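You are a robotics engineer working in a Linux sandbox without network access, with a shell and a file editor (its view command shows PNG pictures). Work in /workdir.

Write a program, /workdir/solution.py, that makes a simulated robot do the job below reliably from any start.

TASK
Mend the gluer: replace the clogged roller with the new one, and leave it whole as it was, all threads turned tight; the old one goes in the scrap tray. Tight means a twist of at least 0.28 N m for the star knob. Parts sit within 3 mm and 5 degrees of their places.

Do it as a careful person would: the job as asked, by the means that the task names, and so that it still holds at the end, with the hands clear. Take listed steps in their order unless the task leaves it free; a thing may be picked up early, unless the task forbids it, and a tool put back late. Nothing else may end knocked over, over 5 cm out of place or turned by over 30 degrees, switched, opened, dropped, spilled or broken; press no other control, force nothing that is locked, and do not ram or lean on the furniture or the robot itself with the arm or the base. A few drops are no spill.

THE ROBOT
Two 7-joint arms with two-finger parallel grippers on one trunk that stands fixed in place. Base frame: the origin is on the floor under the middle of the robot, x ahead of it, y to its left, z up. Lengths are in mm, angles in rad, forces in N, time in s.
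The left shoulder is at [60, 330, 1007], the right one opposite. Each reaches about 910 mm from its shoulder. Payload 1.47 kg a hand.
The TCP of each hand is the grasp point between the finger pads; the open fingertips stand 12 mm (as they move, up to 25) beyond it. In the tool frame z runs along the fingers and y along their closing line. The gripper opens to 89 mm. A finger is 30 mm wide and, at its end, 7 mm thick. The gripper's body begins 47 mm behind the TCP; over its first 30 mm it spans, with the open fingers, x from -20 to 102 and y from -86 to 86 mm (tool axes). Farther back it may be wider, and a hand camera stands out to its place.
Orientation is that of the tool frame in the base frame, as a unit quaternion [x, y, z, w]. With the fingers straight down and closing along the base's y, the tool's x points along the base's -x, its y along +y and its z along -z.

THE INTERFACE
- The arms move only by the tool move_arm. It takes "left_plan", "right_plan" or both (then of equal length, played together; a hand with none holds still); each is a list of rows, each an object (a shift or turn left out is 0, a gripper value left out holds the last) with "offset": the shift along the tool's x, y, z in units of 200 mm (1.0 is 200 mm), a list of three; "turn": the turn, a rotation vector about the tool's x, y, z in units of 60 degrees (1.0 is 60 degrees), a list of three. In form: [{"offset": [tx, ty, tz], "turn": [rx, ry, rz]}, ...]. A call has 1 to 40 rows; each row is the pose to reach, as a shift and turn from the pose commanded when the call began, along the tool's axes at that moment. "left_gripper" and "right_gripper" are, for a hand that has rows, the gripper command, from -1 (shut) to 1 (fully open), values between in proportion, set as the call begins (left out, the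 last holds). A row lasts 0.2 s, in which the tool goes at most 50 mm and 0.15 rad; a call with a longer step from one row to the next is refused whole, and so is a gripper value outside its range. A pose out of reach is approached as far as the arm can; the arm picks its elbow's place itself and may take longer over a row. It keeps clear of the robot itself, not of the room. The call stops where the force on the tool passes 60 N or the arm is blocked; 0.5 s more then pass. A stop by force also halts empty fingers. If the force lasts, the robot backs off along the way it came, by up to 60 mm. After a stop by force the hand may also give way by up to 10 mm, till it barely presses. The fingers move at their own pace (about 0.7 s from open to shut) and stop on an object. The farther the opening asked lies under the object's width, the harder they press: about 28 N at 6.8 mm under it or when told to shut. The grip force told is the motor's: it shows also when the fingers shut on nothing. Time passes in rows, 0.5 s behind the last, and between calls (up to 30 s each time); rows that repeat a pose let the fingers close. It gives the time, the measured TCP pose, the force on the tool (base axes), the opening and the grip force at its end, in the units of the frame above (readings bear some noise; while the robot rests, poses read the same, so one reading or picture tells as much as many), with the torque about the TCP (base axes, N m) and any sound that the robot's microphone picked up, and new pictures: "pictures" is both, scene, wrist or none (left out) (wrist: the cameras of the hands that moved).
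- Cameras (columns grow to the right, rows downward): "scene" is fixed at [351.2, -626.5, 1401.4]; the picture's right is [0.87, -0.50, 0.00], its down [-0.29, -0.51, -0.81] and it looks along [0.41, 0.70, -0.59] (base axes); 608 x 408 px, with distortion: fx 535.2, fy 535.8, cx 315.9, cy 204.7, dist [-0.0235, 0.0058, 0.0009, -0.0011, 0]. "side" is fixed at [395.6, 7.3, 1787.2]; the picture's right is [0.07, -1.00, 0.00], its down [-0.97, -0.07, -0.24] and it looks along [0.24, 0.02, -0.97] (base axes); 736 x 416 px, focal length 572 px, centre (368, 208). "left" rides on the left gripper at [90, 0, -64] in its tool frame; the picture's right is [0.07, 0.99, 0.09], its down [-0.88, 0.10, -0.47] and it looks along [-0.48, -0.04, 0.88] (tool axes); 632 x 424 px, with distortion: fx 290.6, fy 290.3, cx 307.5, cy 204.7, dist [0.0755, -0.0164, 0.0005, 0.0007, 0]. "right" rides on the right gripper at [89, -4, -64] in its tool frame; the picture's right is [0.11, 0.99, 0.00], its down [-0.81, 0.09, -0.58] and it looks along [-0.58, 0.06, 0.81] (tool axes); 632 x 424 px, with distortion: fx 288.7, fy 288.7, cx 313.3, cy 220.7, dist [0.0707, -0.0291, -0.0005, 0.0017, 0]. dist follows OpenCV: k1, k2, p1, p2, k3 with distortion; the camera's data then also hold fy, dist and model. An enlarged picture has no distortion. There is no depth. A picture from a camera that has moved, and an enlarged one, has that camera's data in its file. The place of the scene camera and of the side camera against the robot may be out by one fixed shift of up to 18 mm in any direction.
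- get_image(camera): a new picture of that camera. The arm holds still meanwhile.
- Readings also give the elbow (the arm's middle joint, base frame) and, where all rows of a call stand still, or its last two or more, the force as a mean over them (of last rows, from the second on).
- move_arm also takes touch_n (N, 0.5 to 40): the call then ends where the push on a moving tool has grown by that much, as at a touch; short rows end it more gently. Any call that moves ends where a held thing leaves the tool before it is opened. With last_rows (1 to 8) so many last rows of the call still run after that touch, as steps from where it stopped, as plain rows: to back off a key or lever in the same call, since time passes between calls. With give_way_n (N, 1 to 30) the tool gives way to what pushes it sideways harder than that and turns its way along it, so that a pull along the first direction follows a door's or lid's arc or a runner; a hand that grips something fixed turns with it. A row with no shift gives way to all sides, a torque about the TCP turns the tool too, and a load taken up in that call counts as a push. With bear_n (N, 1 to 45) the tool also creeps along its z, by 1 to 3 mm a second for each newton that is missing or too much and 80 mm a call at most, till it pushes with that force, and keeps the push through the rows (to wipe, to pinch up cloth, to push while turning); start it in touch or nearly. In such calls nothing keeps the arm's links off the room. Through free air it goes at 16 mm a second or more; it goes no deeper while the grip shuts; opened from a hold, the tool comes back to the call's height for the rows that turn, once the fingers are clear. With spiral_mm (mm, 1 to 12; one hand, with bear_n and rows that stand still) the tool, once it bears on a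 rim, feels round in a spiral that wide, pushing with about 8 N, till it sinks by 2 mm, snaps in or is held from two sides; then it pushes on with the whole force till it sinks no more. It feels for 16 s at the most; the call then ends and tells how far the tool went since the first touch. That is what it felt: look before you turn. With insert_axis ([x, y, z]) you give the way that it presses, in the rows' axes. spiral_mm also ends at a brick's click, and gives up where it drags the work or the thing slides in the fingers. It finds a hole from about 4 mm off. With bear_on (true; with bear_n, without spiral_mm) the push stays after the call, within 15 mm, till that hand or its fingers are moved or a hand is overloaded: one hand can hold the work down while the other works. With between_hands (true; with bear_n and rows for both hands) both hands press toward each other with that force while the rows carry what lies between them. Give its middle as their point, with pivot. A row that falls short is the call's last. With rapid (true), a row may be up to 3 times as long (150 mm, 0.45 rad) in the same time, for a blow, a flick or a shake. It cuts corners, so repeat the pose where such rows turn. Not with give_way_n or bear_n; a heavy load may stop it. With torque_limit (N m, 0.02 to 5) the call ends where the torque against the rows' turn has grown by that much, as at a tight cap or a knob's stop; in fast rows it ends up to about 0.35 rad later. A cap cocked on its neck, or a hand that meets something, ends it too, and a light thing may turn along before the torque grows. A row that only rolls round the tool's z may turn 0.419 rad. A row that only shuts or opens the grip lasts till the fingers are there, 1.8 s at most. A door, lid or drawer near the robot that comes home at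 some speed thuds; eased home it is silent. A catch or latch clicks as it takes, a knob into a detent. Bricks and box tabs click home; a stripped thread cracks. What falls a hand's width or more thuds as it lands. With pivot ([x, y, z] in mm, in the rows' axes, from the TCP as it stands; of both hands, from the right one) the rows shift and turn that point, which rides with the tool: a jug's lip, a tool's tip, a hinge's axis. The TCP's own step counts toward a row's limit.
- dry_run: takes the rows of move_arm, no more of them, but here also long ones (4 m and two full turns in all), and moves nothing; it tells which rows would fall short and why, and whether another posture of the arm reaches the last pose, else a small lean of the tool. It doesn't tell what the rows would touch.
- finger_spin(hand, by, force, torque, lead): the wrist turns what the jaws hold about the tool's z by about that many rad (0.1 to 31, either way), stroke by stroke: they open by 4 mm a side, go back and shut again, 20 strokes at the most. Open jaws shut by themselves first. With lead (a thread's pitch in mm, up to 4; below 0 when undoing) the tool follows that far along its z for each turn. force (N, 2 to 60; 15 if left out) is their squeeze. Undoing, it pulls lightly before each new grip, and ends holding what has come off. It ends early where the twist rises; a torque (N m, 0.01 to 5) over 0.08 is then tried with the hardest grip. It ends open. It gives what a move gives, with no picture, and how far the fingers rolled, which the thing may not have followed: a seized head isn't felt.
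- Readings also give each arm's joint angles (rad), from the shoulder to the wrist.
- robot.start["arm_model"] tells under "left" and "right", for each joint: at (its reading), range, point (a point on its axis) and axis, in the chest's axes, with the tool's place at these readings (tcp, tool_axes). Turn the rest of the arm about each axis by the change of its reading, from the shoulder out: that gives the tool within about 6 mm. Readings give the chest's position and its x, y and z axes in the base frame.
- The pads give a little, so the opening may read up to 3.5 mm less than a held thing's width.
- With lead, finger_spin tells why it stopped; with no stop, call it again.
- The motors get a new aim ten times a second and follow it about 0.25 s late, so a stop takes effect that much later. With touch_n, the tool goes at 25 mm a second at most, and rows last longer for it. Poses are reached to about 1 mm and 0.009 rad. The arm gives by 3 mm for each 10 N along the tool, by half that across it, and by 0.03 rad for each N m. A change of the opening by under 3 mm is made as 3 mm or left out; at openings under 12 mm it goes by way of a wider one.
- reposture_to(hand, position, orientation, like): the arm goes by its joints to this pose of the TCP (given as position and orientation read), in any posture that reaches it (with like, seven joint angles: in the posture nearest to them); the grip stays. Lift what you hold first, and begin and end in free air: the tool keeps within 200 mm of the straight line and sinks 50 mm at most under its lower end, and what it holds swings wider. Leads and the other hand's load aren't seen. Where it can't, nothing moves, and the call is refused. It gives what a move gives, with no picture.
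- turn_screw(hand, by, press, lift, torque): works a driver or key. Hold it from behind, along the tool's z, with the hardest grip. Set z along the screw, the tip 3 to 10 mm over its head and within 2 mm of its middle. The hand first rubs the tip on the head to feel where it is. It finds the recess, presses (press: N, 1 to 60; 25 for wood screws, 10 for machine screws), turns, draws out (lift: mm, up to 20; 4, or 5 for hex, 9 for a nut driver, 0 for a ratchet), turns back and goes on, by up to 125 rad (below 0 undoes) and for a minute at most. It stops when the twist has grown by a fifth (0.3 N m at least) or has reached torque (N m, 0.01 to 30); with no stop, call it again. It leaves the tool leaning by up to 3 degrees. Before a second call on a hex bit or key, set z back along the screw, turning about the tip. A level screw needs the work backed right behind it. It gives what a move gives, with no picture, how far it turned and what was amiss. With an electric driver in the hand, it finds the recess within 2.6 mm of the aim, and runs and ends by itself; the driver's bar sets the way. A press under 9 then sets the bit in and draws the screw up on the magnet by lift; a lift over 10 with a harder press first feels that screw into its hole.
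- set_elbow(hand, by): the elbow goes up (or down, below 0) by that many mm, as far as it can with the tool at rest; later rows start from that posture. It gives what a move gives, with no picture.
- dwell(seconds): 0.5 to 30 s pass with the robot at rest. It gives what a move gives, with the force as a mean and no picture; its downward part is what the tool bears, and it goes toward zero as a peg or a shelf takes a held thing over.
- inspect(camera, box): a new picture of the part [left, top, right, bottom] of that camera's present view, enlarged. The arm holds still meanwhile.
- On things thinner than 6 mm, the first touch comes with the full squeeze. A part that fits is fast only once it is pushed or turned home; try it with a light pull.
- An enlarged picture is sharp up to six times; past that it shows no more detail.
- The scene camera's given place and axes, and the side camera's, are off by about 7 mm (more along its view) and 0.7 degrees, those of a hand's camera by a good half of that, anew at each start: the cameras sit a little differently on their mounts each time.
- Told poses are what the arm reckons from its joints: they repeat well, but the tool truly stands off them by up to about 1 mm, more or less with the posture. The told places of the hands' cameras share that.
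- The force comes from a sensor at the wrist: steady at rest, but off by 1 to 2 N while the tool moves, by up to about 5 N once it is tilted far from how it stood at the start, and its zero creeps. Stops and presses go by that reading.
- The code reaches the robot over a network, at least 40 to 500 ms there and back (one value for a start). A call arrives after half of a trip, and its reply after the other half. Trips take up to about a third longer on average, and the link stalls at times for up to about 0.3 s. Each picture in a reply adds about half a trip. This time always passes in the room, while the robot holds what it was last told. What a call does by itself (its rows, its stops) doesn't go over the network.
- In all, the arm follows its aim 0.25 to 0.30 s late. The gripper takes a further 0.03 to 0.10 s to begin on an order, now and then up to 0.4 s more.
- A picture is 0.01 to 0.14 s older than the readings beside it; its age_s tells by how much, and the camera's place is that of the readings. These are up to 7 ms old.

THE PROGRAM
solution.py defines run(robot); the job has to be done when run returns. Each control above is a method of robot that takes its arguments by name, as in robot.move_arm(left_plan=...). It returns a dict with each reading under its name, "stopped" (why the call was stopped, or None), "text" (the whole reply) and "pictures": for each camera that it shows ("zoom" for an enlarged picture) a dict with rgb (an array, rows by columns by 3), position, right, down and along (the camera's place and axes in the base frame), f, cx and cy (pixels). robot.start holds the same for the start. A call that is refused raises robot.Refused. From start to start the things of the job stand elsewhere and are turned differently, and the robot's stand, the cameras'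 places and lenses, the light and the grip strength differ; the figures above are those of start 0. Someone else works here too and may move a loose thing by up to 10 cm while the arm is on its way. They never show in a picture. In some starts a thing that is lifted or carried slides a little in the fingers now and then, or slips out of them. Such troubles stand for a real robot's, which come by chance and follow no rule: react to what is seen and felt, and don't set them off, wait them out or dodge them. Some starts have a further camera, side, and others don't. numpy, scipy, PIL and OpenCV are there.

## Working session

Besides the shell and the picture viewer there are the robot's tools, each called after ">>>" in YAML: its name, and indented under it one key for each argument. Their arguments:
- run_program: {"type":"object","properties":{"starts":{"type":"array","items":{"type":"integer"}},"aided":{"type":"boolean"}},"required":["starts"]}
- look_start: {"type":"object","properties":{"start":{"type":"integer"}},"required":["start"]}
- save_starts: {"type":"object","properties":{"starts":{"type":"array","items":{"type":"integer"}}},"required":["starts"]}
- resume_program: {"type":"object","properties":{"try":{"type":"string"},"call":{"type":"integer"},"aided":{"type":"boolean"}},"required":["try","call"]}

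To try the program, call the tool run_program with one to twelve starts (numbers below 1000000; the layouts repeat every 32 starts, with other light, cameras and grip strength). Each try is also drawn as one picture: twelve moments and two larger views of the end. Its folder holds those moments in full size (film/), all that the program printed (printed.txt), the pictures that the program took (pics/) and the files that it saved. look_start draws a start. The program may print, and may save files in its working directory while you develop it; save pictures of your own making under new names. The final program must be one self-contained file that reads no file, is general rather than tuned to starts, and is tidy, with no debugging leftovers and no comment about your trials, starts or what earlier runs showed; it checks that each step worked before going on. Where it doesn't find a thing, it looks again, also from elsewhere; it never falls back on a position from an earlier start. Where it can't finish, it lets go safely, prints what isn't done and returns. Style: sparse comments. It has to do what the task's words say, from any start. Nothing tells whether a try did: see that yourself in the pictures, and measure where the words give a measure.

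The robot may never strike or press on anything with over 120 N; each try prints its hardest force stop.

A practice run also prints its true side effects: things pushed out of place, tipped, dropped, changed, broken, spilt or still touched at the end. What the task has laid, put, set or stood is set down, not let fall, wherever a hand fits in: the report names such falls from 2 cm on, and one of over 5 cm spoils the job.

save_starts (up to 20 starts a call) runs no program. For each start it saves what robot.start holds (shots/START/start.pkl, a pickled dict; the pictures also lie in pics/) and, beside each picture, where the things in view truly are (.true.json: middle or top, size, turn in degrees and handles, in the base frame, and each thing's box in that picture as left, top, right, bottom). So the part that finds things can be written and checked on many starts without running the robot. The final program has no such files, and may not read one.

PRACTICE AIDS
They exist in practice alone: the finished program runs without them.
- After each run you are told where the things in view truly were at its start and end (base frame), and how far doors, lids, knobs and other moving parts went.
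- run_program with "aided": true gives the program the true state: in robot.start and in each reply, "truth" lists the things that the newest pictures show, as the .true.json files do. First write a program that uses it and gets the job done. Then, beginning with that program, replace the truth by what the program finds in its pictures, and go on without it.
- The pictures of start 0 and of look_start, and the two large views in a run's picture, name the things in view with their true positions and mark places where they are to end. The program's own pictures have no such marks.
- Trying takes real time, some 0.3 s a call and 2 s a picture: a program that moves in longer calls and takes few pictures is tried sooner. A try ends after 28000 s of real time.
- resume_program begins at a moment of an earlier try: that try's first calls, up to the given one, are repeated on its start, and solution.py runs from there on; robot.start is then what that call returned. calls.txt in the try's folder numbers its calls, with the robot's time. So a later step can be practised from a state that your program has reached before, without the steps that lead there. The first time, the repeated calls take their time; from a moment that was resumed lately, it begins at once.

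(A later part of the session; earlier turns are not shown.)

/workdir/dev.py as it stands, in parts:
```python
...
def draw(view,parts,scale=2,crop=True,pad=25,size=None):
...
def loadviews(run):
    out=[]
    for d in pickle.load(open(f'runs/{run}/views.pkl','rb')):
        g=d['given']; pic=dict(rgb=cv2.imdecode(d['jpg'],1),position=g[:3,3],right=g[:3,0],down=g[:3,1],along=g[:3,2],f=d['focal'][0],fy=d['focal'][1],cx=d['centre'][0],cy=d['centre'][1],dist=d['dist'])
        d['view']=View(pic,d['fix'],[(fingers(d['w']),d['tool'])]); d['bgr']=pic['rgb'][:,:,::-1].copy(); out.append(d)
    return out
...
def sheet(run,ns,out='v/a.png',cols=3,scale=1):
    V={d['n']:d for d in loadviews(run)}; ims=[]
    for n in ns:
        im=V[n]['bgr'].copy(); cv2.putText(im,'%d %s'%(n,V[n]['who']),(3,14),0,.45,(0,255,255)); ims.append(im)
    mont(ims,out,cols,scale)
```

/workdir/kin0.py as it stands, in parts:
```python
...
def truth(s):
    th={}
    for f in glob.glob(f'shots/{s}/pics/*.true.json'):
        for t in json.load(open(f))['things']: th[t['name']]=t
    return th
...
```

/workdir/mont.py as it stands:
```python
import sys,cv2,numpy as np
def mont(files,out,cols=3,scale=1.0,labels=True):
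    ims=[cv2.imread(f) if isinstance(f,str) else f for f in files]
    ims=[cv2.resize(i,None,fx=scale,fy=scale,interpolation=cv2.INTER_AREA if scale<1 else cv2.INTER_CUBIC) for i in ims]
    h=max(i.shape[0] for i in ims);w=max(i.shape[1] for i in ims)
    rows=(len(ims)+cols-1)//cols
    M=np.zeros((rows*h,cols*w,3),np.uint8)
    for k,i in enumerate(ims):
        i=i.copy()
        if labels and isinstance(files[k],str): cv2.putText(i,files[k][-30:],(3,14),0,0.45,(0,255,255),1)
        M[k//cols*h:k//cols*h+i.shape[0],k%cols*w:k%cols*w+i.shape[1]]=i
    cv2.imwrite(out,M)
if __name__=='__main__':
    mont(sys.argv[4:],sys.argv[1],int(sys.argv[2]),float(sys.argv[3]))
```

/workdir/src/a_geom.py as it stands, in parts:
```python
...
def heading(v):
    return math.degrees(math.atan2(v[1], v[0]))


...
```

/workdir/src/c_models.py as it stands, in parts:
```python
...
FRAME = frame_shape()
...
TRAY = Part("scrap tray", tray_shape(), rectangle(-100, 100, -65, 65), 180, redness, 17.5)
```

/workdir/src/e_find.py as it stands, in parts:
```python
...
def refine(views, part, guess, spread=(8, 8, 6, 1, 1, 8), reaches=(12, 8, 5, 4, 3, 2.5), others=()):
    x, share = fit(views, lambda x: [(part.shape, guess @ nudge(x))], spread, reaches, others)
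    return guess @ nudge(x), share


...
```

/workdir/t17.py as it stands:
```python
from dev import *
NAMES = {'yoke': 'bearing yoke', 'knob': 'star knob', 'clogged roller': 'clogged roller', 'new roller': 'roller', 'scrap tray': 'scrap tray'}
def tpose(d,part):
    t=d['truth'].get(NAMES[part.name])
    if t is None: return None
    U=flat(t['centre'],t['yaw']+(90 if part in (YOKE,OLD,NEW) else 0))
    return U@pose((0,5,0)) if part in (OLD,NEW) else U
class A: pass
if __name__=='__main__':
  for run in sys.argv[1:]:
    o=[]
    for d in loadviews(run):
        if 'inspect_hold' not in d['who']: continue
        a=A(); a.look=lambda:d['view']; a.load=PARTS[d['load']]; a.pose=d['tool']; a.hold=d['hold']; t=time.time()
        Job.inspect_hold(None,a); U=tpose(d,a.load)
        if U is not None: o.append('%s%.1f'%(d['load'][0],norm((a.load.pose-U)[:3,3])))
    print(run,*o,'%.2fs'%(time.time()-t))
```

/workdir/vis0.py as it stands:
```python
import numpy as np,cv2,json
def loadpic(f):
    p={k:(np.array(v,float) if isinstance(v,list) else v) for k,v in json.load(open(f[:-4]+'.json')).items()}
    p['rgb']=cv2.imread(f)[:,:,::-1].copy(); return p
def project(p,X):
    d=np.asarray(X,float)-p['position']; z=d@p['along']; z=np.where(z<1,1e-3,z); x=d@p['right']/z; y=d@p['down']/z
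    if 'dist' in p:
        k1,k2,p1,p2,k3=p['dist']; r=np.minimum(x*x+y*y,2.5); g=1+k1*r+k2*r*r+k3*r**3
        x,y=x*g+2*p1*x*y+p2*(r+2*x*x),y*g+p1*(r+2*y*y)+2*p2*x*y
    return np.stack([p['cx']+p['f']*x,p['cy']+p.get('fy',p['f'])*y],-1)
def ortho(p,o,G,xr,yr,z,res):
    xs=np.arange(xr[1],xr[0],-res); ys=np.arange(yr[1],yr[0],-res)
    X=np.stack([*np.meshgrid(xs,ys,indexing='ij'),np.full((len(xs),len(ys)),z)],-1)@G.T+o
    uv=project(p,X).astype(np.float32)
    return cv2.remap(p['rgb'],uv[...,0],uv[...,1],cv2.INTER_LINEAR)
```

```bash
cd /workdir && cat src/g_job.py
```

```text
# ---------------------------------------------------------------- grasps

def by_size(limit, step):
    return sorted(range(-limit, limit + 1, step), key=abs)


def grip(part, yaw, lean):
    """The tool's pose in the part's frame, leaning about the closing line so that the pads stay flat."""
    dip = 15 * abs(math.sin(math.radians(lean)))
    if part is KNOB:
        point, beyond = vec(0, 0, 7), min(14, 16 - dip)
    elif part is YOKE:
        point, beyond = STUD + (dip - 5.5) * EZ, 0
    else:
        point, beyond = vec(0, 0, 0), 11
    return flat(point, yaw) @ tilt(EY, lean) @ DOWN @ pose((beyond - fingertip(part.width)) * EZ)


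def stance(arm, part, T, grasp, most=12):
    """The tool's pose for a part at T. A roller is rolled about its axis as far as the reach needs it."""
    tools = [T @ tilt(EY, roll) @ grasp for roll in (by_size(most, 2) if part in (OLD, NEW) else (0,))]
    return next((tool for tool in tools if arm.reaches(tool)), min(tools, key=arm.stretch))


def strain(arm, tool):
    """Leaning, a low camera, things close to the hand and a wound-up wrist all count against a pose."""
    camera = tool[:3, 0]
    return (between(tool[:3, 2], -EZ) + 30 * max(0, -camera[2]) + 3 * (camera @ arm.gluer[:3, 0])
            + 60 * arm.bench.crowds(tool) + max(0, abs(arm.roll(tool) - 180) - 130) / 5)


def footprint(part, grasp):
    """Points round a part and the opened fingers, in the part's frame."""
    tips = [(x, side * (part.width / 2 + 22), 0) for x in (-15, 0, 15) for side in (-1, 1)]
    return np.r_[part.shape.edges[::5, :3], apply(grasp, tips)]


def free_place(arm, bench, part, grasp, wish=lambda T: True):
    """The best pose on bare bench at which this grasp can set a part down, or None."""
    points = bench.places[np.linalg.norm((bench.places - arm.shoulder)[:, :2], axis=1) < 780]
    points[:, 2] = arm.gluer[2, 3] + BENCH + part.rest
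    yaws = range(0, 360, 15)
    spare = np.array([bench.clearance(points[:, None] + footprint(part, grasp) @ turn(yaw * EZ).T) for yaw in yaws])
    cost = np.linalg.norm(points - arm.gluer[:3, 3], axis=1) / 12 - 2 * np.minimum(spare, 35)
    options = []
    for i, k in sorted(np.argwhere(spare > 9).tolist(), key=lambda index: cost[tuple(index)]):
        T = flat(points[k], yaws[i])
        if arm.reaches(T @ grasp) and not arm.bench.crowds(T @ grasp) and wish(T):
            options.append((cost[i, k] + strain(arm, T @ grasp) + arm.winding(T @ grasp) / 20, T))
        if len(options) >= 60:
            break
    return min(options, key=lambda option: option[0])[1] if options else None


def best_grasp(arm, part, T, goals=(), shun=()):
    """The easiest tool pose that takes a part at T and can bring it to the goals, or None."""
    options = []
    for spin, yaw in [(spin, 0) for spin in range(0, 360, 60)] if part is KNOB else [(0, 90), (0, -90)]:
        for lean in by_size(30, 2):
            grasp = grip(part, yaw, lean)
            tools = [stance(arm, part, T @ tilt(EZ, spin), grasp, 26)] + [stance(arm, part, G, grasp) for G in goals]
            if all(arm.reaches(tool) for tool in tools):
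                cost = sum(strain(arm, tool) for tool in tools) + 25 * sum(tools[0][:3, 0] @ x > 0.9 for x in shun)
                options.append((cost, tools[0]))
    return min(options, key=lambda option: option[0])[1] if options else None


def levelled(T):
    """A roller's pose with its z axis turned up."""
    x = unit(np.cross(T[:3, 1], EZ))
    return pose(T[:3, 3], np.c_[x, T[:3, 1], np.cross(x, T[:3, 1])])


def apart(A, B, part):
    """How far two poses of a part lie apart, in mm or degrees, whichever is more."""
    d = inv(A) @ B
    if part in (OLD, NEW):
        return max(norm(d[:3, 3]), between(d[:3, 1], EY))
    return max(norm(d[:3, 3]), between(d[:3, 2], EZ), abs(wrap(heading(d[:3, 0]), part.period)))


# ---------------------------------------------------------------- the job

SURE = 0.58
TRIALS = [(0, 0), (0, 1), (0, -1), (1, 0), (-1, 0), (0, 0), (0, 2), (0, -2), (1, 1), (-1, -1), (1, -1), (-1, 1)]
TWIST, LEAST_TWIST = 0.43, 0.32


class Job:
    def __init__(self, robot):
        self.left, self.right = self.arms = Arm(robot, "left"), Arm(robot, "right")
        self.main = self.bench = self.thread_end = self.yoke_seat = self.idle_force = self.idle_torque = None
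        for part in (YOKE, KNOB, OLD, NEW, TRAY):
            part.pose = None

    # ------------------------------------------------------------ looking

    def find_gluer(self):
        for arm in self.arms:
            arm.unfold()
        for ahead, aside in ((440, -80), (420, -200), (480, 60), (340, -140)):
            for arm in self.arms:
                arm.move(arm.folded(ahead, aside))
                G, share = find_gluer(arm.look(), arm.pose[:3, 3] + (140, -100 * arm.sign, -210))
                arm.move(arm.folded())
                if share > 0.7:
                    return G
        raise Trouble("the gluer is not in sight")

    def calibrate(self, arm):
        """Measures the gluer and the place of this arm's camera together, from several sides."""
        views = []
        for shift in (0, 25):
            for roll, distance, lean, aside in ((30, 130, 25, 0), (100, 110, 0, 0), (170, 140, 15, -90),
                                                (240, 120, 0, 0), (305, 120, 15, 90)):
                arm.travel(arm.vantage(arm.gluer[:3, 3], roll + shift, distance, lean, aside * arm.sign), WIDEST)
                views.append(arm.look())
            for lens in (False, True, True):
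                G = arm.gluer
                x, share = fit(views, lambda x: gluer_parts(G @ flat(x[:3], x[3])), (10, 10, 10, 5),
                               others=gluer_clutter(G), calibrate=lens)
                arm.gluer, arm.fix = G @ flat(x[:3], x[3]), views[0].fix
            if share > 0.7:
                arm.bench_colour = bench_chroma(views, arm.gluer)
                return views
        raise Trouble("the gluer could not be measured")

    def prepare(self):
        G = self.find_gluer()
        self.main = min(self.arms, key=lambda arm: norm(apply(G, STUD) - arm.shoulder))
        for arm in self.arms:
            arm.gluer = G
        for arm in sorted(self.arms, key=lambda arm: arm is self.main):
            self.use(arm)
            views = self.calibrate(arm)
        G = self.main.gluer
        self.bench = self.left.bench = self.right.bench = Bench(G)
        for view in views:
            self.bench.survey(view, self.main.bench_colour)
        KNOB.pose, share = max((refine(views, KNOB, G @ KNOB_SEAT @ tilt(EZ, yaw), (1, 1, 3, 0.1, 0.1, 15))
                                for yaw in (0, 20, 40)), key=lambda result: result[1])
        if share < SURE:
            raise Trouble("the knob is not on its stud")
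        self.scan(self.main)

    def use(self, arm):
        other = self.right if arm is self.left else self.left
        if other.sign * (other.pose[1, 3] - other.shoulder[1]) < 220:
            other.retire()
        return arm

    def scan(self, arm):
        """Looks over the bench on this arm's side."""
        for aside, roll in ((260, 110), (520, 130), (520, 50)):
            point = apply(arm.gluer, (0, aside * arm.sign, BENCH))
            arm.travel(arm.vantage(point, roll, 250))
            self.bench.survey(arm.look(), arm.bench_colour)

    def spot(self, arm, part, views, radius):
        """Updates a part's pose from these views; tells whether it was seen."""
        others = [(FRAME, arm.gluer)]
        turns = (0, 180) if part in (OLD, NEW) else (0,)
        results = [refine(views, part, part.pose @ tilt(EZ, yaw), others=others) for yaw in turns]
        if max(share for _, share in results) < 0.66:
            centre = part.pose[:3, 3]
            for z in {round(centre[2]), round(arm.gluer[2, 3] + BENCH + part.rest + 3)}:
                results.append(find(views, part, np.r_[centre[:2], z], radius, others))
        T, share = max(results, key=lambda result: result[1])
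        if share > SURE:
            part.pose = levelled(T) if part in (OLD, NEW) else T
        return share > SURE

    def search(self, arm, part):
        """Looks for a part from above, first where it should be and then round about."""
        last = part.pose[:3, 3].copy()
        for dx, dy in ((0, 0), (0, 150), (0, -150), (-80, 300), (-80, -300)):
            point = np.r_[last[:2] + (dx, dy), arm.gluer[2, 3] + BENCH]
            views = []
            for roll in (50, 140):
                vantage = arm.vantage(point, roll, 220)
                if between(vantage[:3, 2], -EZ) < 45:
                    arm.travel(vantage, None if arm.load else WIDEST)
                    views.append(arm.look())
            if views and self.spot(arm, part, views, 200 + math.hypot(dx, dy)):
                return views
        raise Trouble(f"the {part.name} is not in sight")

    def inspect_hold(self, arm):
        """Measures how the part sits in the fingers, in which it may have slid."""
        view, part = arm.look(), arm.load
        near = copy.copy(view)
        near.masks = view.masks[:1]
        down = arm.pose[:3, :3].T @ -EZ * (1, 0, 1)
        x, share = max((fit([near], lambda x: [(part.shape, arm.pose @ nudge(x) @ arm.hold)], (4, 0.6, 8, 1, 5, 1),
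                            reaches, start=np.r_[slide * down, 0, 0, 0])
                        for slide, reaches in [(0, (25, 16, 10, 6, 4, 3)), *((s, (7, 5, 3, 3)) for s in range(-5, 16, 3))]),
                       key=lambda result: result[1] - 0.003 * norm(result[0]))
        if share > 0.5:
            arm.hold = nudge(x) @ arm.hold
        part.pose = arm.pose @ arm.hold
        view.masks = near.masks + [(part.envelope, part.pose)]
        return view

    # ------------------------------------------------------------ taking and setting down

    def close_on(self, arm, part):
        arm.shut()
        if abs(arm.width - part.width) > 3.5:
            arm.release(part.width + 20)
            arm.rise(50)
            return False
        arm.load, arm.hold, arm.origin = part, inv(arm.pose) @ part.pose, arm.pose
        return True

    def pick(self, arm, part, goals=()):
        """Takes a loose part in a grasp that can bring it to the goals, if there is one. Tells where it lay."""
        dodge, shun = 0.0, []
        for _ in range(12):
            tool = best_grasp(arm, part, part.pose, goals, shun)
            tool = best_grasp(arm, part, part.pose, (), shun) if tool is None else tool
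            if tool is None:
                raise Trouble(f"the {part.name} is out of reach")
            planned, grasp = part.pose, inv(part.pose) @ tool @ pose(dodge * EY)
            arm.travel(shifted(planned @ grasp, 55 * EZ), part.width + 16)
            if not self.spot(arm, part, [arm.look()], 130):
                self.search(arm, part)
            if apart(planned, part.pose, part) > 5 or arm.off(shifted(planned @ grasp, 55 * EZ)) > 10:
                dodge = 0.0
                continue
            planned, tool = part.pose, part.pose @ grasp
            arm.move(shifted(tool, 38 * EZ))
            before = arm.torque
            if arm.lower(tool, 4, 2.5) > 4.5:
                side = (arm.torque - before) @ tool[:3, 0]
                dodge += 2.5 * np.sign(side)
                arm.rise(30)
                continue
            seen, share = refine([arm.look()], part, planned, others=[(FRAME, arm.gluer)])
            if share < 0.45 or apart(planned, seen, part) > 8:
                arm.rise(50)
            elif self.close_on(arm, part):
                arm.rise(45)
                self.inspect_hold(arm)
                return planned
        raise Trouble(f"the {part.name} could not be taken")

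    def is_down(self, arm, place, slack):
        """Whether the load has come down to this place; if it seems not, looks whether it has slid."""
        if arm.load.pose[2, 3] - place[2, 3] > slack:
            self.inspect_hold(arm)
        return arm.load.pose[2, 3] - place[2, 3] <= slack

    def set_down(self, arm, tool):
        """Lowers the load till it touches and lets go, unless it touches at the wrong height."""
        place = tool @ arm.hold
        arm.move(shifted(tool, 45 * EZ))
        arm.lower(shifted(tool, 7 * EZ), 4, 4)
        if not arm.stopped:
            arm.lower(shifted(tool, -9 * EZ), 3, 1)
        if arm.stopped and self.is_down(arm, place, 5):
            arm.release(arm.load.width + 16)
            arm.rise(55)
            return True
        arm.rise(45)
        return False

    def grasp_of(self, arm):
        """The tool's pose in the frame of its load, as that frame is turned for `grip`."""
        grasp = inv(arm.hold)
        if arm.load in (OLD, NEW):
            grasp = tilt(EY, math.degrees(math.atan2(-grasp[0, 2], grasp[2, 2])) + 180) @ grasp
        elif arm.load is KNOB:
            grasp = tilt(EZ, -60 * round((heading(grasp[:3, 1]) - 90) / 60)) @ grasp
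        return grasp

    def park(self, arm, wish=lambda T: True, reserved=None):
        """Sets the load down on bare bench, if it can at a place that meets the wish and spares the reserved one."""
        part = arm.load
        for attempt in range(6):
            bench = copy.copy(self.bench)
            if reserved is not None and attempt < 3:
                bench.occupy(reserved)
            place = free_place(arm, bench, part, self.grasp_of(arm), wish if attempt < 4 else lambda T: True)
            if place is None:
                self.scan(arm)
                continue
            arm.travel(arm.overhead(place @ self.grasp_of(arm)))
            self.bench.notice(self.inspect_hold(arm), arm.bench_colour)
            area = apply(place, footprint(part, self.grasp_of(arm)))
            if self.bench.clearance(area) > 4:
                done = self.set_down(arm, place @ self.grasp_of(arm))
                self.bench.occupy(area)
                if done:
                    return
        raise Trouble(f"there is no free place for the {part.name}")

    def persist(self, arm, part, action):
        """Runs an action with a part, and after a slip finds the part and runs it again."""
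        for _ in range(5):
            try:
                return action()
            except Slipped:
                arm.move(arm.overhead(arm.aim), part.width + 20)
                self.search(arm, part)
        raise Trouble(f"the {part.name} keeps slipping")

    def insert(self, arm, seat, clear, touch):
        """Lowers the load into its seat; where it stops short, tries again a little to one side."""
        part = arm.load
        for offset in TRIALS:
            target = seat @ pose(1.3 * vec(*offset, 0))
            arm.travel(shifted(stance(arm, part, target, self.grasp_of(arm)), clear * EZ))
            self.inspect_hold(arm)
            tool = stance(arm, part, target, self.grasp_of(arm))
            arm.settle(shifted(tool, clear * EZ))
            arm.lower(shifted(tool, -4 * EZ), touch)
            if self.is_down(arm, seat, 2.5):
                arm.release(part.width + 14)
                arm.rise(55)
                return
            arm.rise(tool[2, 3] + clear - arm.pose[2, 3])
        raise Trouble(f"the {part.name} does not go into its seat")

    def is_seated(self, arm, part, seat):
        part.pose = seat
        return self.spot(arm, part, [arm.look()], 60) and apart(part.pose, seat, part) < 3

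    # ------------------------------------------------------------ the knob on its thread

    def stroke_ends(self, centre):
        middle = self.main.azimuth(centre) + 180
        return [flat(centre, middle + end) for end in (-60, 60)]

    def knob_grasp(self):
        """The grasp with the least lean that keeps a whole stroke in reach."""
        for lean in range(0, 31, 2):
            if all(self.main.reaches(end @ grip(KNOB, 0, lean)) for end in self.stroke_ends(KNOB.pose[:3, 3])):
                return grip(KNOB, 0, lean)
        raise Trouble("the knob is out of reach")

    def grip_knob(self, way, grasp):
        """Grips the knob on two flats near the start of a stroke; tells how far it can be turned from there."""
        arm = self.main
        for _ in range(3):
            start = self.stroke_ends(KNOB.pose[:3, 3])[way < 0]
            lost = (way * heading((inv(start) @ KNOB.pose)[:3, 0]) + 10) % 60 - 10
            tool = start @ tilt(EZ, way * lost) @ grasp
            if norm(tool[:3, 3] - arm.pose[:3, 3]) > 15:
                arm.travel(shifted(tool, 40 * EZ), 60)
                arm.lower(tool, 4, 2.5)
            else:
                arm.move(tool)
            self.idle_force, self.idle_torque = arm.force[2], arm.torque[2]
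            arm.shut()
            if abs(arm.width - KNOB.width) < 2:
                return way * (120 - lost)
            arm.release(60)
            arm.rise(55)
            self.spot(arm, KNOB, [arm.look()], 20)
        raise Trouble("the knob could not be gripped")

    def turn_knob(self, by, step, **options):
        """Turns the gripped knob along its thread, and learns from the arm's give where the stud is."""
        arm, centre, yaw = self.main, KNOB.pose[:3, 3].copy(), heading(KNOB.pose[:3, 0])
        before, angles = arm.pose, np.linspace(0, by, min(38, math.ceil(abs(by) / step)) + 1)[1:]
        arm.play([flat(centre + a / 360 * PITCH * EZ, a) @ pose(-centre) @ arm.aim for a in [*angles, by, by]], **options)
        turned = heading((arm.pose @ inv(before))[:3, 0])
        if abs(turned) > 80:
            R = turn(turned * EZ)[:2, :2]
            pivot = np.linalg.solve(np.eye(2) - R, arm.pose[:2, 3] - R @ before[:2, 3])
            centre[:2] += np.clip(0.7 * (pivot - centre[:2]), -1, 1)
        KNOB.pose = flat(centre + turned / 360 * PITCH * EZ, yaw + turned)

    def knob_is_free(self):
        arm = self.main
        height, aim = arm.pose[2, 3], arm.aim
        arm.play([shifted(aim, dz * EZ) for dz in (2.5, 5, 5, 5)])
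        return arm.pose[2, 3] - height > 1.5 and arm.force[2] > self.idle_force - 2.5

    def unscrew(self):
        arm, grasp = self.main, self.knob_grasp()
        for _ in range(36):
            self.turn_knob(self.grip_knob(1, grasp), 7.5, torque_limit=1.5)
            tool = arm.pose
            if not arm.stopped and self.knob_is_free():
                arm.load, arm.hold, arm.origin = KNOB, inv(tool) @ KNOB.pose, tool
                self.thread_end = KNOB.pose[:3, 3]
                self.inspect_hold(arm)
                self.thread_end = self.thread_end + np.clip((tool @ arm.hold)[:3, 3] - self.thread_end, -1.5, 1.5)
                return arm.rise(35)
            arm.release(60)
        raise Trouble("the knob does not come off")

    def start_thread(self):
        """Sets the knob on the stud and turns it till it holds against a light pull."""
        arm = self.main
        for offset in TRIALS:
            place = self.stroke_ends(self.thread_end + 1.5 * vec(*offset, 0))[1]
            arm.travel(shifted(place @ self.grasp_of(arm), 16 * EZ))
            self.inspect_hold(arm)
            tool = place @ self.grasp_of(arm)
            arm.settle(shifted(tool, 8 * EZ))
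            self.idle_force = arm.force[2]
            arm.lower(shifted(tool, -5 * EZ), 3, 0.8)
            if self.is_down(arm, place, 4):
                self.turn_knob(-120, 5, torque_limit=0.25)
                engaged = KNOB.pose
                if not self.knob_is_free():
                    arm.release(60)
                    KNOB.pose = engaged
                    return
            arm.rise(12)
        raise Trouble("the knob does not take the thread")

    def twist(self):
        arm = self.main
        return arm.torque[2] - self.idle_torque + np.cross(arm.pose[:3, 3] - KNOB.pose[:3, 3], arm.force)[2] / 1000

    def snug(self):
        """Turns on in small steps till the twist is reached or the jaws give; tells the highest lasting twist."""
        most = peak = 0.0
        for step in range(25):
            self.turn_knob(-2.5, 2.5)
            readings = [self.twist()]
            while len(readings) < 5 and (len(readings) < 2 or max(readings) > LEAST_TWIST):
                self.main.still(1)
                readings.append(self.twist())
            most, peak = max(most, sum(readings) / 5), max(peak, *readings)
            if most >= TWIST or self.main.width > KNOB.width + 1.8 or (step >= 6 and peak < 0.15):
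                break
        return most

    def tighten(self):
        arm, grasp = self.main, self.knob_grasp()
        seat = (arm.gluer @ KNOB_SEAT)[2, 3]
        for _ in range(36):
            self.turn_knob(self.grip_knob(-1, grasp), 7.5 if KNOB.pose[2, 3] > seat + 3 else 3, torque_limit=0.2)
            twist = self.snug() if arm.stopped else 0.0
            arm.release(60)
            if twist >= LEAST_TWIST:
                arm.rise(55)
                return twist
        raise Trouble("the knob does not get tight")

    # ------------------------------------------------------------ the steps

    def knob_off(self):
        arm = self.main
        yoke_tool = best_grasp(arm, YOKE, arm.gluer)
        if yoke_tool is None:
            raise Trouble("the yoke is out of reach")
        grasp = inv(arm.gluer) @ yoke_tool
        yoke_place = free_place(arm, self.bench, YOKE, grasp)

        def action():
            if self.thread_end is None:
                self.unscrew()
            else:
                self.pick(arm, KNOB)
            self.park(arm, reserved=None if yoke_place is None else apply(yoke_place, footprint(YOKE, grasp)))

        self.persist(arm, KNOB, action)

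    def yoke_off(self):
        arm, YOKE.pose = self.main, self.main.gluer

        def action():
            lay = self.pick(arm, YOKE)
            if self.yoke_seat is None:
                self.yoke_seat = flat(lay[:3, 3], heading(lay[:3, 0])) if apart(lay, arm.gluer, YOKE) < 4 else arm.gluer
            self.park(arm)

        self.persist(arm, YOKE, action)

    def tray_place(self, arm):
        """Where in the tray the held roller goes, and the tool's pose for that."""
        floor = np.r_[TRAY.pose[:2, 3], arm.gluer[2, 3] + BENCH + 4 + OLD.rest]
        yaws = [heading(TRAY.pose[:3, 1]) + end + skew for end in (0, 180) for skew in (0, -15, 15)]
        tools = [stance(arm, OLD, flat(floor, yaw), self.grasp_of(arm), 20) for yaw in yaws]
        return min(tools, key=lambda tool: strain(arm, tool) + 100 * (not arm.reaches(tool))
                   + 30 * abs(tool[:3, 1] @ TRAY.pose[:3, 0]) + arm.winding(tool) / 20)

    def lay_in_tray(self, arm):
        for _ in range(6):
            planned = TRAY.pose
            arm.travel(arm.overhead(self.tray_place(arm)))
            if not self.spot(arm, TRAY, [self.inspect_hold(arm)], 130):
                self.search(arm, TRAY)
            if apart(planned, TRAY.pose, TRAY) < 10 and self.set_down(arm, self.tray_place(arm)):
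                return
        raise Trouble("the clogged roller could not be laid in the tray")

    def is_in_tray(self, arm):
        if not self.spot(arm, TRAY, self.search(arm, OLD), 130):
            self.search(arm, TRAY)
        ends = apply(inv(TRAY.pose) @ OLD.pose, [(0, -70, 0), (0, 62, 0)])
        return bool((abs(ends) < (100, 65, 25)).all())

    def scrap_old_roller(self):
        arm = self.use(self.left)
        OLD.pose = arm.gluer @ ROLLER_SEAT
        TRAY.pose = arm.gluer @ pose((20, 270, BENCH + TRAY.rest))
        self.search(arm, TRAY)

        def action():
            for _ in range(3):
                self.pick(arm, OLD)
                self.lay_in_tray(arm)
                if self.is_in_tray(arm):
                    return
            raise Trouble("the clogged roller does not stay in the tray")

        self.persist(arm, OLD, action)

    def put_back(self, arm, part, seat, clear, touch):
        """Takes a part, by way of the bench if it needs another grasp, and seats it."""
        for _ in range(4):
            self.pick(arm, part, [seat])
            if arm.stretch(stance(arm, part, seat, self.grasp_of(arm))) > 636:
                self.park(arm, lambda T: best_grasp(arm, part, T, [seat]) is not None)
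                continue
            self.insert(arm, seat, clear, touch)
            if self.is_seated(arm, part, seat):
                return
        raise Trouble(f"the {part.name} does not sit right")

    def fit_new_roller(self):
        arm = self.use(self.right)
        NEW.pose = arm.gluer @ pose((20, -300, BENCH + 30))
        self.search(arm, NEW)
        self.persist(arm, NEW, lambda: self.put_back(arm, NEW, arm.gluer @ ROLLER_SEAT, 30, 4))

    def yoke_on(self):
        arm = self.use(self.main)
        self.persist(arm, YOKE, lambda: self.put_back(arm, YOKE, self.yoke_seat, 33, 7))

    def knob_on(self):
        arm = self.main

        def action():
            self.pick(arm, KNOB, self.stroke_ends(self.thread_end))
            self.start_thread()

        self.persist(arm, KNOB, action)
        print(f"The knob is tight at {self.tighten():.2f} N m.")

    def check(self):
        arm, G = self.main, self.main.gluer
        views = []
        for roll in (120, 240):
            arm.travel(arm.vantage(G[:3, 3], roll, 120), WIDEST)
            views.append(arm.look())
        seats = {YOKE: G, NEW: G @ ROLLER_SEAT, KNOB: flat(apply(G, KNOB_SEAT[:3, 3]), heading(KNOB.pose[:3, 0]))}
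        for part, seat in seats.items():
            others = [(FRAME, G)] + [(p.shape, T) for p, T in seats.items() if p is not part]
            T, share = refine(views, part, seat, others=others)
            if share < SURE or norm((T - seat)[:3, 3]) > 3:
                raise Trouble(f"the {part.name} does not sit in its place")

    def give_back(self, arm):
        """Lets go of the load only once it rests on something where it was taken."""
        arm.travel(arm.overhead(arm.origin))
        arm.lower(shifted(arm.origin, -25 * EZ), 3, 2.5)
        arm.release(arm.width + 16)

    def withdraw(self):
        """Sets down whatever is still held and takes both hands away."""
        for arm in sorted(self.arms, key=lambda arm: arm.load is None):
            for action in (lambda: arm.load and self.park(arm), lambda: arm.load and self.give_back(arm),
                           lambda: arm.load or arm.release(max(55, arm.width)),
                           lambda: arm.gluer is None or arm.retire()):
                try:
                    action()
                except (Trouble, arm.robot.Refused) as trouble:
                    print(f"While withdrawing: {trouble}.")


def run(robot):
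    job = Job(robot)
    steps = [("find and measure the gluer", job.prepare), ("take the knob off", job.knob_off),
             ("take the yoke off", job.yoke_off), ("scrap the clogged roller", job.scrap_old_roller),
             ("fit the new roller", job.fit_new_roller), ("put the yoke back", job.yoke_on),
             ("turn the knob tight", job.knob_on), ("check the gluer", job.check)]
    try:
        while steps:
            steps[0][1]()
            steps.pop(0)
        print("The gluer is mended.")
    except (Trouble, robot.Refused) as trouble:
        print(f"Stopped: {trouble}. Not done: {', '.join(name for name, _ in steps)}.")
    job.withdraw()
```

```bash
cd /workdir; cat dev.py; cat D.py; cat L; cat t18.py; cat ed.py; cat mkex.sh; nproc; ls
```

```text
import glob,pickle,json,sys,time
for f in sorted(glob.glob('/workdir/src/[a-g]_*.py')): exec(compile(open(f).read(),f,'exec'))
from mont import mont
from vis0 import loadpic
from kin0 import truth
np.set_printoptions(precision=2,suppress=True,linewidth=200)
def mk(v,fix=None): return View(v['pic'],fix,[(fingers(v['w']),pose(v['p'],v['R']))])
def runs(): return {int(f.split('start')[1].split('/')[0]):pickle.load(open(f,'rb')) for f in sorted(glob.glob('/workdir/runs/01[12]_*/views.pkl'))}
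def draw(view,parts,scale=2,crop=True,pad=25,size=None):
    im=cv2.resize(view.rgb[:,:,::-1].astype(np.uint8),None,fx=scale,fy=scale,interpolation=cv2.INTER_CUBIC); U=[]
    for sh,T in parts:
        if len(sh.edges)==0: continue
        p,uv,n,c=contour(view,sh,T,parts); U.append(uv)
        for u in uv: cv2.circle(im,tuple(((u+.5)*scale*16-8).astype(int)),12,(0,255,255),-1,cv2.LINE_AA,4)
    U=np.concatenate(U)
    if crop and len(U):
        a=np.maximum((U.min(0)-pad)*scale,0).astype(int); b=((U.max(0)+pad)*scale).astype(int); im=im[a[1]:b[1],a[0]:b[0]]
    if size: k=size/max(im.shape[:2]); im=cv2.resize(im,None,fx=k,fy=k,interpolation=cv2.INTER_AREA)
    return im
def gtruth(s): y=truth(s)['bearing yoke']; return flat(y['centre'],y['yaw']+90)
def orthog(view,G,xr,yr,z,res,grid=10):
    xs=np.arange(xr[1],xr[0],-res); ys=np.arange(yr[1],yr[0],-res)
    X=apply(G,np.stack([*np.meshgrid(xs,ys,indexing='ij'),np.full((len(xs),len(ys)),z)],-1))
    im=np.clip(255*(view.sample(view.project(X))[:,:,::-1]/255)**0.75,0,255).astype(np.uint8).copy(); o=im.copy()
    for x in range(-1000,1000,grid):
        r=int(round((xr[1]-x)/res)); c=int(round((yr[1]-x)/res))
        if 0<=r<len(xs): o[r]=255; 
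        if 0<=c<len(ys): o[:,c]=255
    im=cv2.addWeighted(im,.75,o,.25,0)
    for x in range(-1000,1000,2*grid):
        cv2.putText(im,str(x),(0,int((xr[1]-x)/res)+4),0,.4,(0,255,255)); cv2.putText(im,str(x),(int((yr[1]-x)/res)-12,10),0,.4,(0,255,255))
    return im
def loadviews(run):
    out=[]
    for d in pickle.load(open(f'runs/{run}/views.pkl','rb')):
        g=d['given']; pic=dict(rgb=cv2.imdecode(d['jpg'],1),position=g[:3,3],right=g[:3,0],down=g[:3,1],along=g[:3,2],f=d['focal'][0],fy=d['focal'][1],cx=d['centre'][0],cy=d['centre'][1],dist=d['dist'])
        d['view']=View(pic,d['fix'],[(fingers(d['w']),d['tool'])]); d['bgr']=pic['rgb'][:,:,::-1].copy(); out.append(d)
    return out
PARTS={p.name:p for p in (YOKE,KNOB,OLD,NEW,TRAY)}
def sheet(run,ns,out='v/a.png',cols=3,scale=1):
    V={d['n']:d for d in loadviews(run)}; ims=[]
    for n in ns:
        im=V[n]['bgr'].copy(); cv2.putText(im,'%d %s'%(n,V[n]['who']),(3,14),0,.45,(0,255,255)); ims.append(im)
    mont(ims,out,cols,scale)
import sys,re,glob
for run in sorted(glob.glob('runs/%s_start*'%sys.argv[1]),key=lambda r:int(r.split('start')[1])):
    L=open(run+'/log.txt').read().split('\n'); o=[]; last={}; cnt={}; n=0; fmax=(0,0,'')
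    for l in L:
        m=re.match(r' *(\d+) +[\d.]+ [lr] (\S+)',l)
        if m:
            n=int(m[1]); who=m[2]
            f=[float(x) for x in re.search(r' f \[([^]]*)\]',l)[1].split()]; f=sum(x*x for x in f)**.5
            if 'knob_is_free' not in who: fmax=max(fmax,(round(f),n,who.split('<')[0]))
            for k in ('heard','out of reach','left the tool','blocked'):
                if k in l: o.append('%d:%s:%s'%(n,who,l[l.index(k):][:14]))
            if who.startswith('shut'): last={}
            for k in ('lower<insert','lower<start_thread','lower<pick','look<search','shut<grip_knob'):
                if who.startswith(k): cnt[k]=cnt.get(k,0)+1
            if who.startswith(('lower<pick','lower<grip')) and 'touch' in l: o.append('%d:picktouch'%n)
        m=re.search(r'inspect_hold (.*) hold \[([^]]*)\]',l)
        if m:
            h=[float(x) for x in m[2].split()]
            if m[1] in last and max(abs(a-b) for a,b in zip(h,last[m[1]]))>2: o.append('%d:slide %s %s'%(n,m[1],[round(a-b) for a,b in zip(h,last[m[1]])]))
            last={m[1]:h}
        m=re.search(r'>> (\w+) (\w+).*ERR \[([^]]*)\] (\S+) \(tilt \S+ age 0',l)
        if m and (max(abs(float(x)) for x in m[3].split())>3 or abs(float(m[4]))>3): o.append('%d:ERR %s %s'%(n,m[1][:4],m[2]))
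        elif ' False ' in l: o.append('%d:unseen'%n)
    print(run.split('start')[1],' '.join('%s=%d'%(k.split('<')[1][:6],v) for k,v in sorted(cnt.items())),'F',*fmax,'|','; '.join(o)[:420])
#!/bin/bash
# L run from-pattern [to-pattern] : compact log (Q=1 keeps joints)
sed -n "/$2/,/${3:-^calls}/p" runs/$1/log.txt | sed 's/stopped in row.*touch.*/TOUCH/; s/   */ /g; s/\[ /[/g; s/ \]/]/g' | if [ -z "$Q" ]; then sed -E 's/ q( -?[0-9.]+){7}//'; else cat; fi | cut -c1-${W:-230}
from t17 import *
ims=[]
for s,n in ((4,203),(10,165),(12,199),(14,198),(8,141),(8,143)):
    V=loadviews('022_start%d'%s); d=[d for d in V if d['n']>n][0]; im=d['bgr'].copy(); cv2.putText(im,'%d: %d'%(s,d['n']),(3,14),0,.5,(0,255,255)); ims.append(im)
    print(s,[(k,apply(inv(d['G']),t['centre']).round(),t['yaw'],t['tilt']) for k,t in d['truth'].items()])
mont(ims,'v/a.png',3,0.8)
def sub(f,a,b):
    import glob
    f=glob.glob('/workdir/src/'+f+'_*.py')[0] if len(f)==1 else f
    s=open(f).read(); assert s.count(a)==1,(f,a,s.count(a)); open(f,'w').write(s.replace(a,b))
#!/bin/bash
cat src/[a-g]_*.py $1 > solution.py
2
D.py
L
build.sh
cal.pkl
dbg.py
dev.py
ed.py
ex1.py
ex2.py
ex3.py
ex4.py
ex5.py
ex6.py
ex7.py
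ex8.py
exh.py
kin0.py
lib0.py
mkex.sh
mont.py
pics
runs
shots
solution.py
src
start0
t1.py
t10.py
t11.py
t12.py
t13.py
t14.py
t15.py
t16.py
t17.py
t18.py
t2.py
t3.py
t4.py
t5.py
t6.py
t6b.py
t7.py
t8.py
t9.py
tab.py
v
vis0.py
```

```bash
cd /workdir && python3 D.py 022; ls runs | tail -40
```

```text
4 search=8 insert=2 pick=6 start_=1 grip_k=35 F 5 240 travel | 203:travel<insert<put_back:left the tool;; 221:slide new roller [0, 0, 3]; 243:slide yoke [0, 0, 9]; 266:slide knob [1, 0, 3]
5 search=6 insert=2 pick=5 start_=1 grip_k=35 F 4 324 turn_knob | 
6 search=6 insert=2 pick=5 start_=1 grip_k=31 F 6 184 settle | 
7 search=6 insert=3 pick=5 start_=1 grip_k=33 F 7 163 travel | 
8 search=10 pick=1 grip_k=15 F 7 133 look | 133:slide yoke [0, 0, 4]; 144:ERR spot scrap; 148:ERR spot scrap; 152:ERR spot scrap; 156:ERR spot scrap; 160:ERR spot scrap
9 search=6 insert=2 pick=5 start_=1 grip_k=33 F 6 167 set_down | 
10 search=12 pick=2 grip_k=17 F 5 40 turn_knob | 165:travel<lay_in_tray<scrap_old_roller:left the tool;; 171:ERR spot clogged; 175:ERR spot clogged; 179:ERR spot clogged; 183:ERR spot clogged; 187:ERR spot clogged
11 search=6 insert=4 pick=5 start_=1 grip_k=35 F 5 237 travel | 165:ERR spot clogged; 259:slide knob [0, 0, 3]
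12 search=106 insert=1 pick=4 grip_k=13 F 4 176 travel | 179:slide new roller [1, 0, 4]; 199:travel<insert<put_back:left the tool;; 205:ERR spot yoke; 209:ERR spot yoke; 214:ERR spot yoke; 218:ERR spot yoke; 221:ERR spot yoke; 227:ERR spot yoke; 231:ERR spot yoke; 234:ERR spot yoke; 240:ERR spot yoke; 244:ERR spot yoke; 248:ERR spot yoke; 253:ERR spot yoke; 256:ERR spot yoke; 261:ERR spot yoke; 265:ERR spot yoke; 270:ERR spot yoke; 274:ERR spot yoke; 277:ERR spot yoke; 282
14 search=8 insert=2 pick=6 start_=1 grip_k=35 F 6 56 turn_knob | 198:travel<insert<put_back:left the tool;; 258:slide knob [0, 0, 4]
15 search=6 insert=2 pick=5 start_=1 grip_k=32 F 4 275 turn_knob | 227:slide knob [0, 0, 2]
16 search=6 insert=2 pick=5 start_=1 grip_k=33 F 4 309 turn_knob | 
005_start0
006_start0
007_start0
008_start0
009_start22
011_start0
012_start13
012_start17
012_start22
012_start25
012_start28
012_start31
012_start6
014_start0
015_start0
016_start0
017_start0
017_start1
018_start0
018_start2
019_start2
020_start2
021_start13
021_start17
021_start25
021_start3
021_start4
021_start9
022_start10
022_start11
022_start12
022_start14
022_start15
022_start16
022_start4
022_start5
022_start6
022_start7
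022_start8
022_start9
```

```bash
cd /workdir && cat t17.py; ./L 022_start8 'scrap_old' | grep -v travel | cut -c1-250 | head -24; cat > t19.py <<'E'
from dev import *
V=loadviews('022_start8')
print([(d['n'],d['who']) for d in V][-14:])
sheet('022_start8',[d['n'] for d in V][-10:-4],cols=3,scale=0.8)
E
python3 t19.py
```

```text
from dev import *
NAMES = {'yoke': 'bearing yoke', 'knob': 'star knob', 'clogged roller': 'clogged roller', 'new roller': 'roller', 'scrap tray': 'scrap tray'}
def tpose(d,part):
    t=d['truth'].get(NAMES[part.name])
    if t is None: return None
    U=flat(t['centre'],t['yaw']+(90 if part in (YOKE,OLD,NEW) else 0))
    return U@pose((0,5,0)) if part in (OLD,NEW) else U
class A: pass
if __name__=='__main__':
  for run in sys.argv[1:]:
    o=[]
    for d in loadviews(run):
        if 'inspect_hold' not in d['who']: continue
        a=A(); a.look=lambda:d['view']; a.load=PARTS[d['load']]; a.pose=d['tool']; a.hold=d['hold']; t=time.time()
        Job.inspect_hold(None,a); U=tpose(d,a.load)
        if U is not None: o.append('%s%.1f'%(d['load'][0],norm((a.load.pose-U)[:3,3])))
    print(run,*o,'%.2fs'%(time.time()-t))
===== scrap_old_roller after call 138
142 334.1 l look<search<scrap_old_roller [19.5 270.3 138.3] r50 l0 s515 w 88.9 f [-0.6 0.4 0.2] tq -0.04 -0.09 -0.02
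144 338.1 l look<search<scrap_old_roller [20.1 270.3 138.1] r140 l0 s517 w 88.9 f [-0.6 0.4 0.4] tq -0.04 -0.08 -0.02
 >> spot scrap tray False at [610.3 409.2 747.4] yaw 3.1 tilt 0.0 ERR [-58.7 51.2 -0.6] -74.9 (tilt 0 age 0) [0.06, 0.52, 0.06, 0.23, 0.05, 0.52, 0.06, 0.23, 0.04] cpu 0.7
146 342.4 l look<search<scrap_old_roller [28. 419.4 137.6] r50 l0 s553 w 88.9 f [-0.7 0.3 0.3] tq -0.03 -0.10 -0.02
148 346.4 l look<search<scrap_old_roller [28. 419.4 137.9] r140 l0 s553 w 88.9 f [-0.5 0.3 0.3] tq -0.03 -0.07 -0.02
 >> spot scrap tray False at [610.3 409.2 747.4] yaw 3.1 tilt 0.0 ERR [-58.7 51.2 -0.6] -74.9 (tilt 0 age 0) [0.0, 0.1, 0.09, 0.31, 0.18, 0.18, 0.31, 0.31] cpu 0.9
150 352.3 l look<search<scrap_old_roller [11.9 121.1 138.] r50 l0 s514 w 88.9 f [-0.6 0.5 0.3] tq -0.05 -0.09 -0.02
152 356.4 l look<search<scrap_old_roller [12. 119.8 138.4] r140 l0 s515 w 88.9 f [-0.6 0.4 0.1] tq -0.05 -0.08 -0.02
 >> spot scrap tray False at [610.3 409.2 747.4] yaw 3.1 tilt 0.0 ERR [-58.7 51.2 -0.6] -74.9 (tilt 0 age 0) [0.12, 0.54, 0.54, 0.44, 0.44, 0.54, 0.54, 0.44, 0.44] cpu 1.0
154 361.4 l look<search<scrap_old_roller [-43.9 573.8 137.9] r50 l0 s562 w 88.9 f [-0.6 0.1 0.3] tq 0.00 -0.11 -0.02
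156 365.4 l look<search<scrap_old_roller [-43.8 573.5 137.7] r140 l0 s561 w 88.9 f [-0.6 0.2 0.5] tq 0.00 -0.09 -0.02
 >> spot scrap tray False at [610.3 409.2 747.4] yaw 3.1 tilt 0.0 ERR [-58.7 51.2 -0.6] -74.9 (tilt 0 age 0) [0.0] cpu 1.1
158 372.5 l look<search<scrap_old_roller [-76.6 -25. 136.9] r50 l0 s482 w 88.9 f [-0.6 0.2 0.4] tq -0.03 -0.10 -0.02
160 376.5 l look<search<scrap_old_roller [-76.5 -25.5 137.7] r140 l0 s482 w 88.9 f [-0.4 0.2 0.3] tq -0.03 -0.04 -0.02
 >> spot scrap tray False at [610.3 409.2 747.4] yaw 3.1 tilt 0.0 ERR [-58.7 51.2 -0.6] -74.9 (tilt 0 age 0) [0.06, 0.52, 0.09, 0.06, 0.29, 0.53, 0.1, 0.06, 0.29] cpu 1.4
161 379.1 l release<withdraw [-76.4 -25.4 137.7] r140 l0 s482 w 88.9 f [-0.4 0.2 0.3] tq -0.04 -0.08 -0.02
163 383.2 r release<withdraw [-59.7 -695.2 140.5] r306 l0 s528 w 88.9 f [0. 0.4 -0.4] tq -0.06 0.01 -0.02
calls 163 pictures 30 sim 383.2 real 347
[(124, 'pick<yoke_off'), (127, 'pick<yoke_off'), (130, 'inspect_hold<pick<yoke_off'), (133, 'inspect_hold<park<yoke_off'), (142, 'search<scrap_old_roller'), (144, 'search<scrap_old_roller'), (146, 'search<scrap_old_roller'), (148, 'search<scrap_old_roller'), (150, 'search<scrap_old_roller'), (152, 'search<scrap_old_roller'), (154, 'search<scrap_old_roller'), (156, 'search<scrap_old_roller'), (158, 'search<scrap_old_roller'), (160, 'search<scrap_old_roller')]
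```

View /workdir/v/a.png

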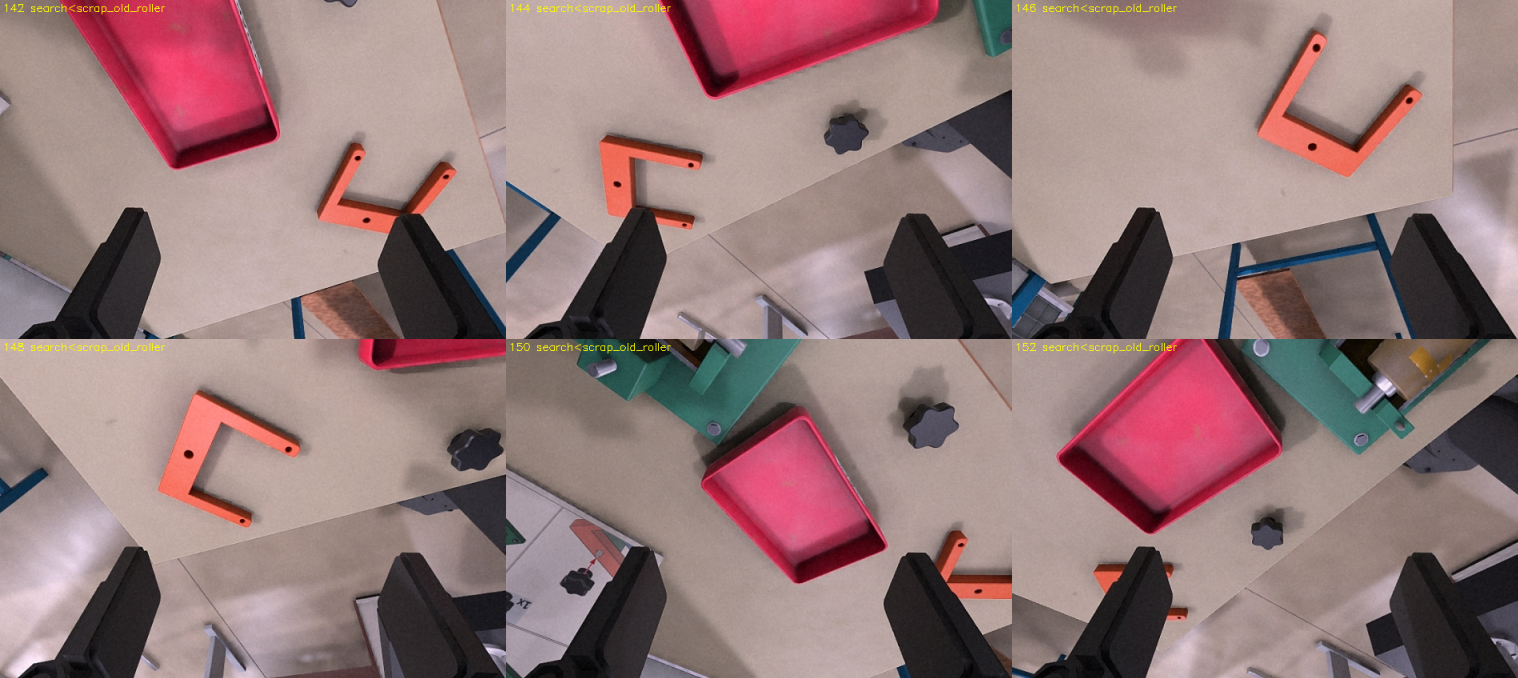

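```bash
cd /workdir && cat > t19.py <<'E'
from t17 import *
V={d['n']:d for d in loadviews('022_start8')}
print(V[150]['truth']['scrap tray'])
U=tpose(V[150],TRAY)
vs=[V[n]['view'] for n in (150,152)]
T,s=refine(vs,TRAY,U,others=[(FRAME,V[150]['G'])]); print(s,(T-U)[:3,3],heading(T[:3,0]),heading(U[:3,0]))
mont([draw(v,[(TRAY.shape,T)],3) for v in vs],'v/a.png',2,1)
for s in range(32): t=truth(s)['scrap tray']; print(s,t['size'],end='; ')
E
python3 t19.py
```

```text
{'name': 'scrap tray', 'centre': [669.0, 358.0, 748.0], 'size': [200.0, 130.0, 35.0], 'yaw': -102.0, 'tilt': 0, 'foot_top_z': [731.0, 766.0]}
0.8582677165354331 [-0.61  1.03 -0.17] -101.86706399237484 -102.0
0 [200.0, 130.0, 35.0]; Traceback (most recent call last):
  File "/workdir/t19.py", line 8, in <module>
    for s in range(32): t=truth(s)['scrap tray']; print(s,t['size'],end='; ')
                          ~~~~~~~~^^^^^^^^^^^^^^
KeyError: 'scrap tray'
```

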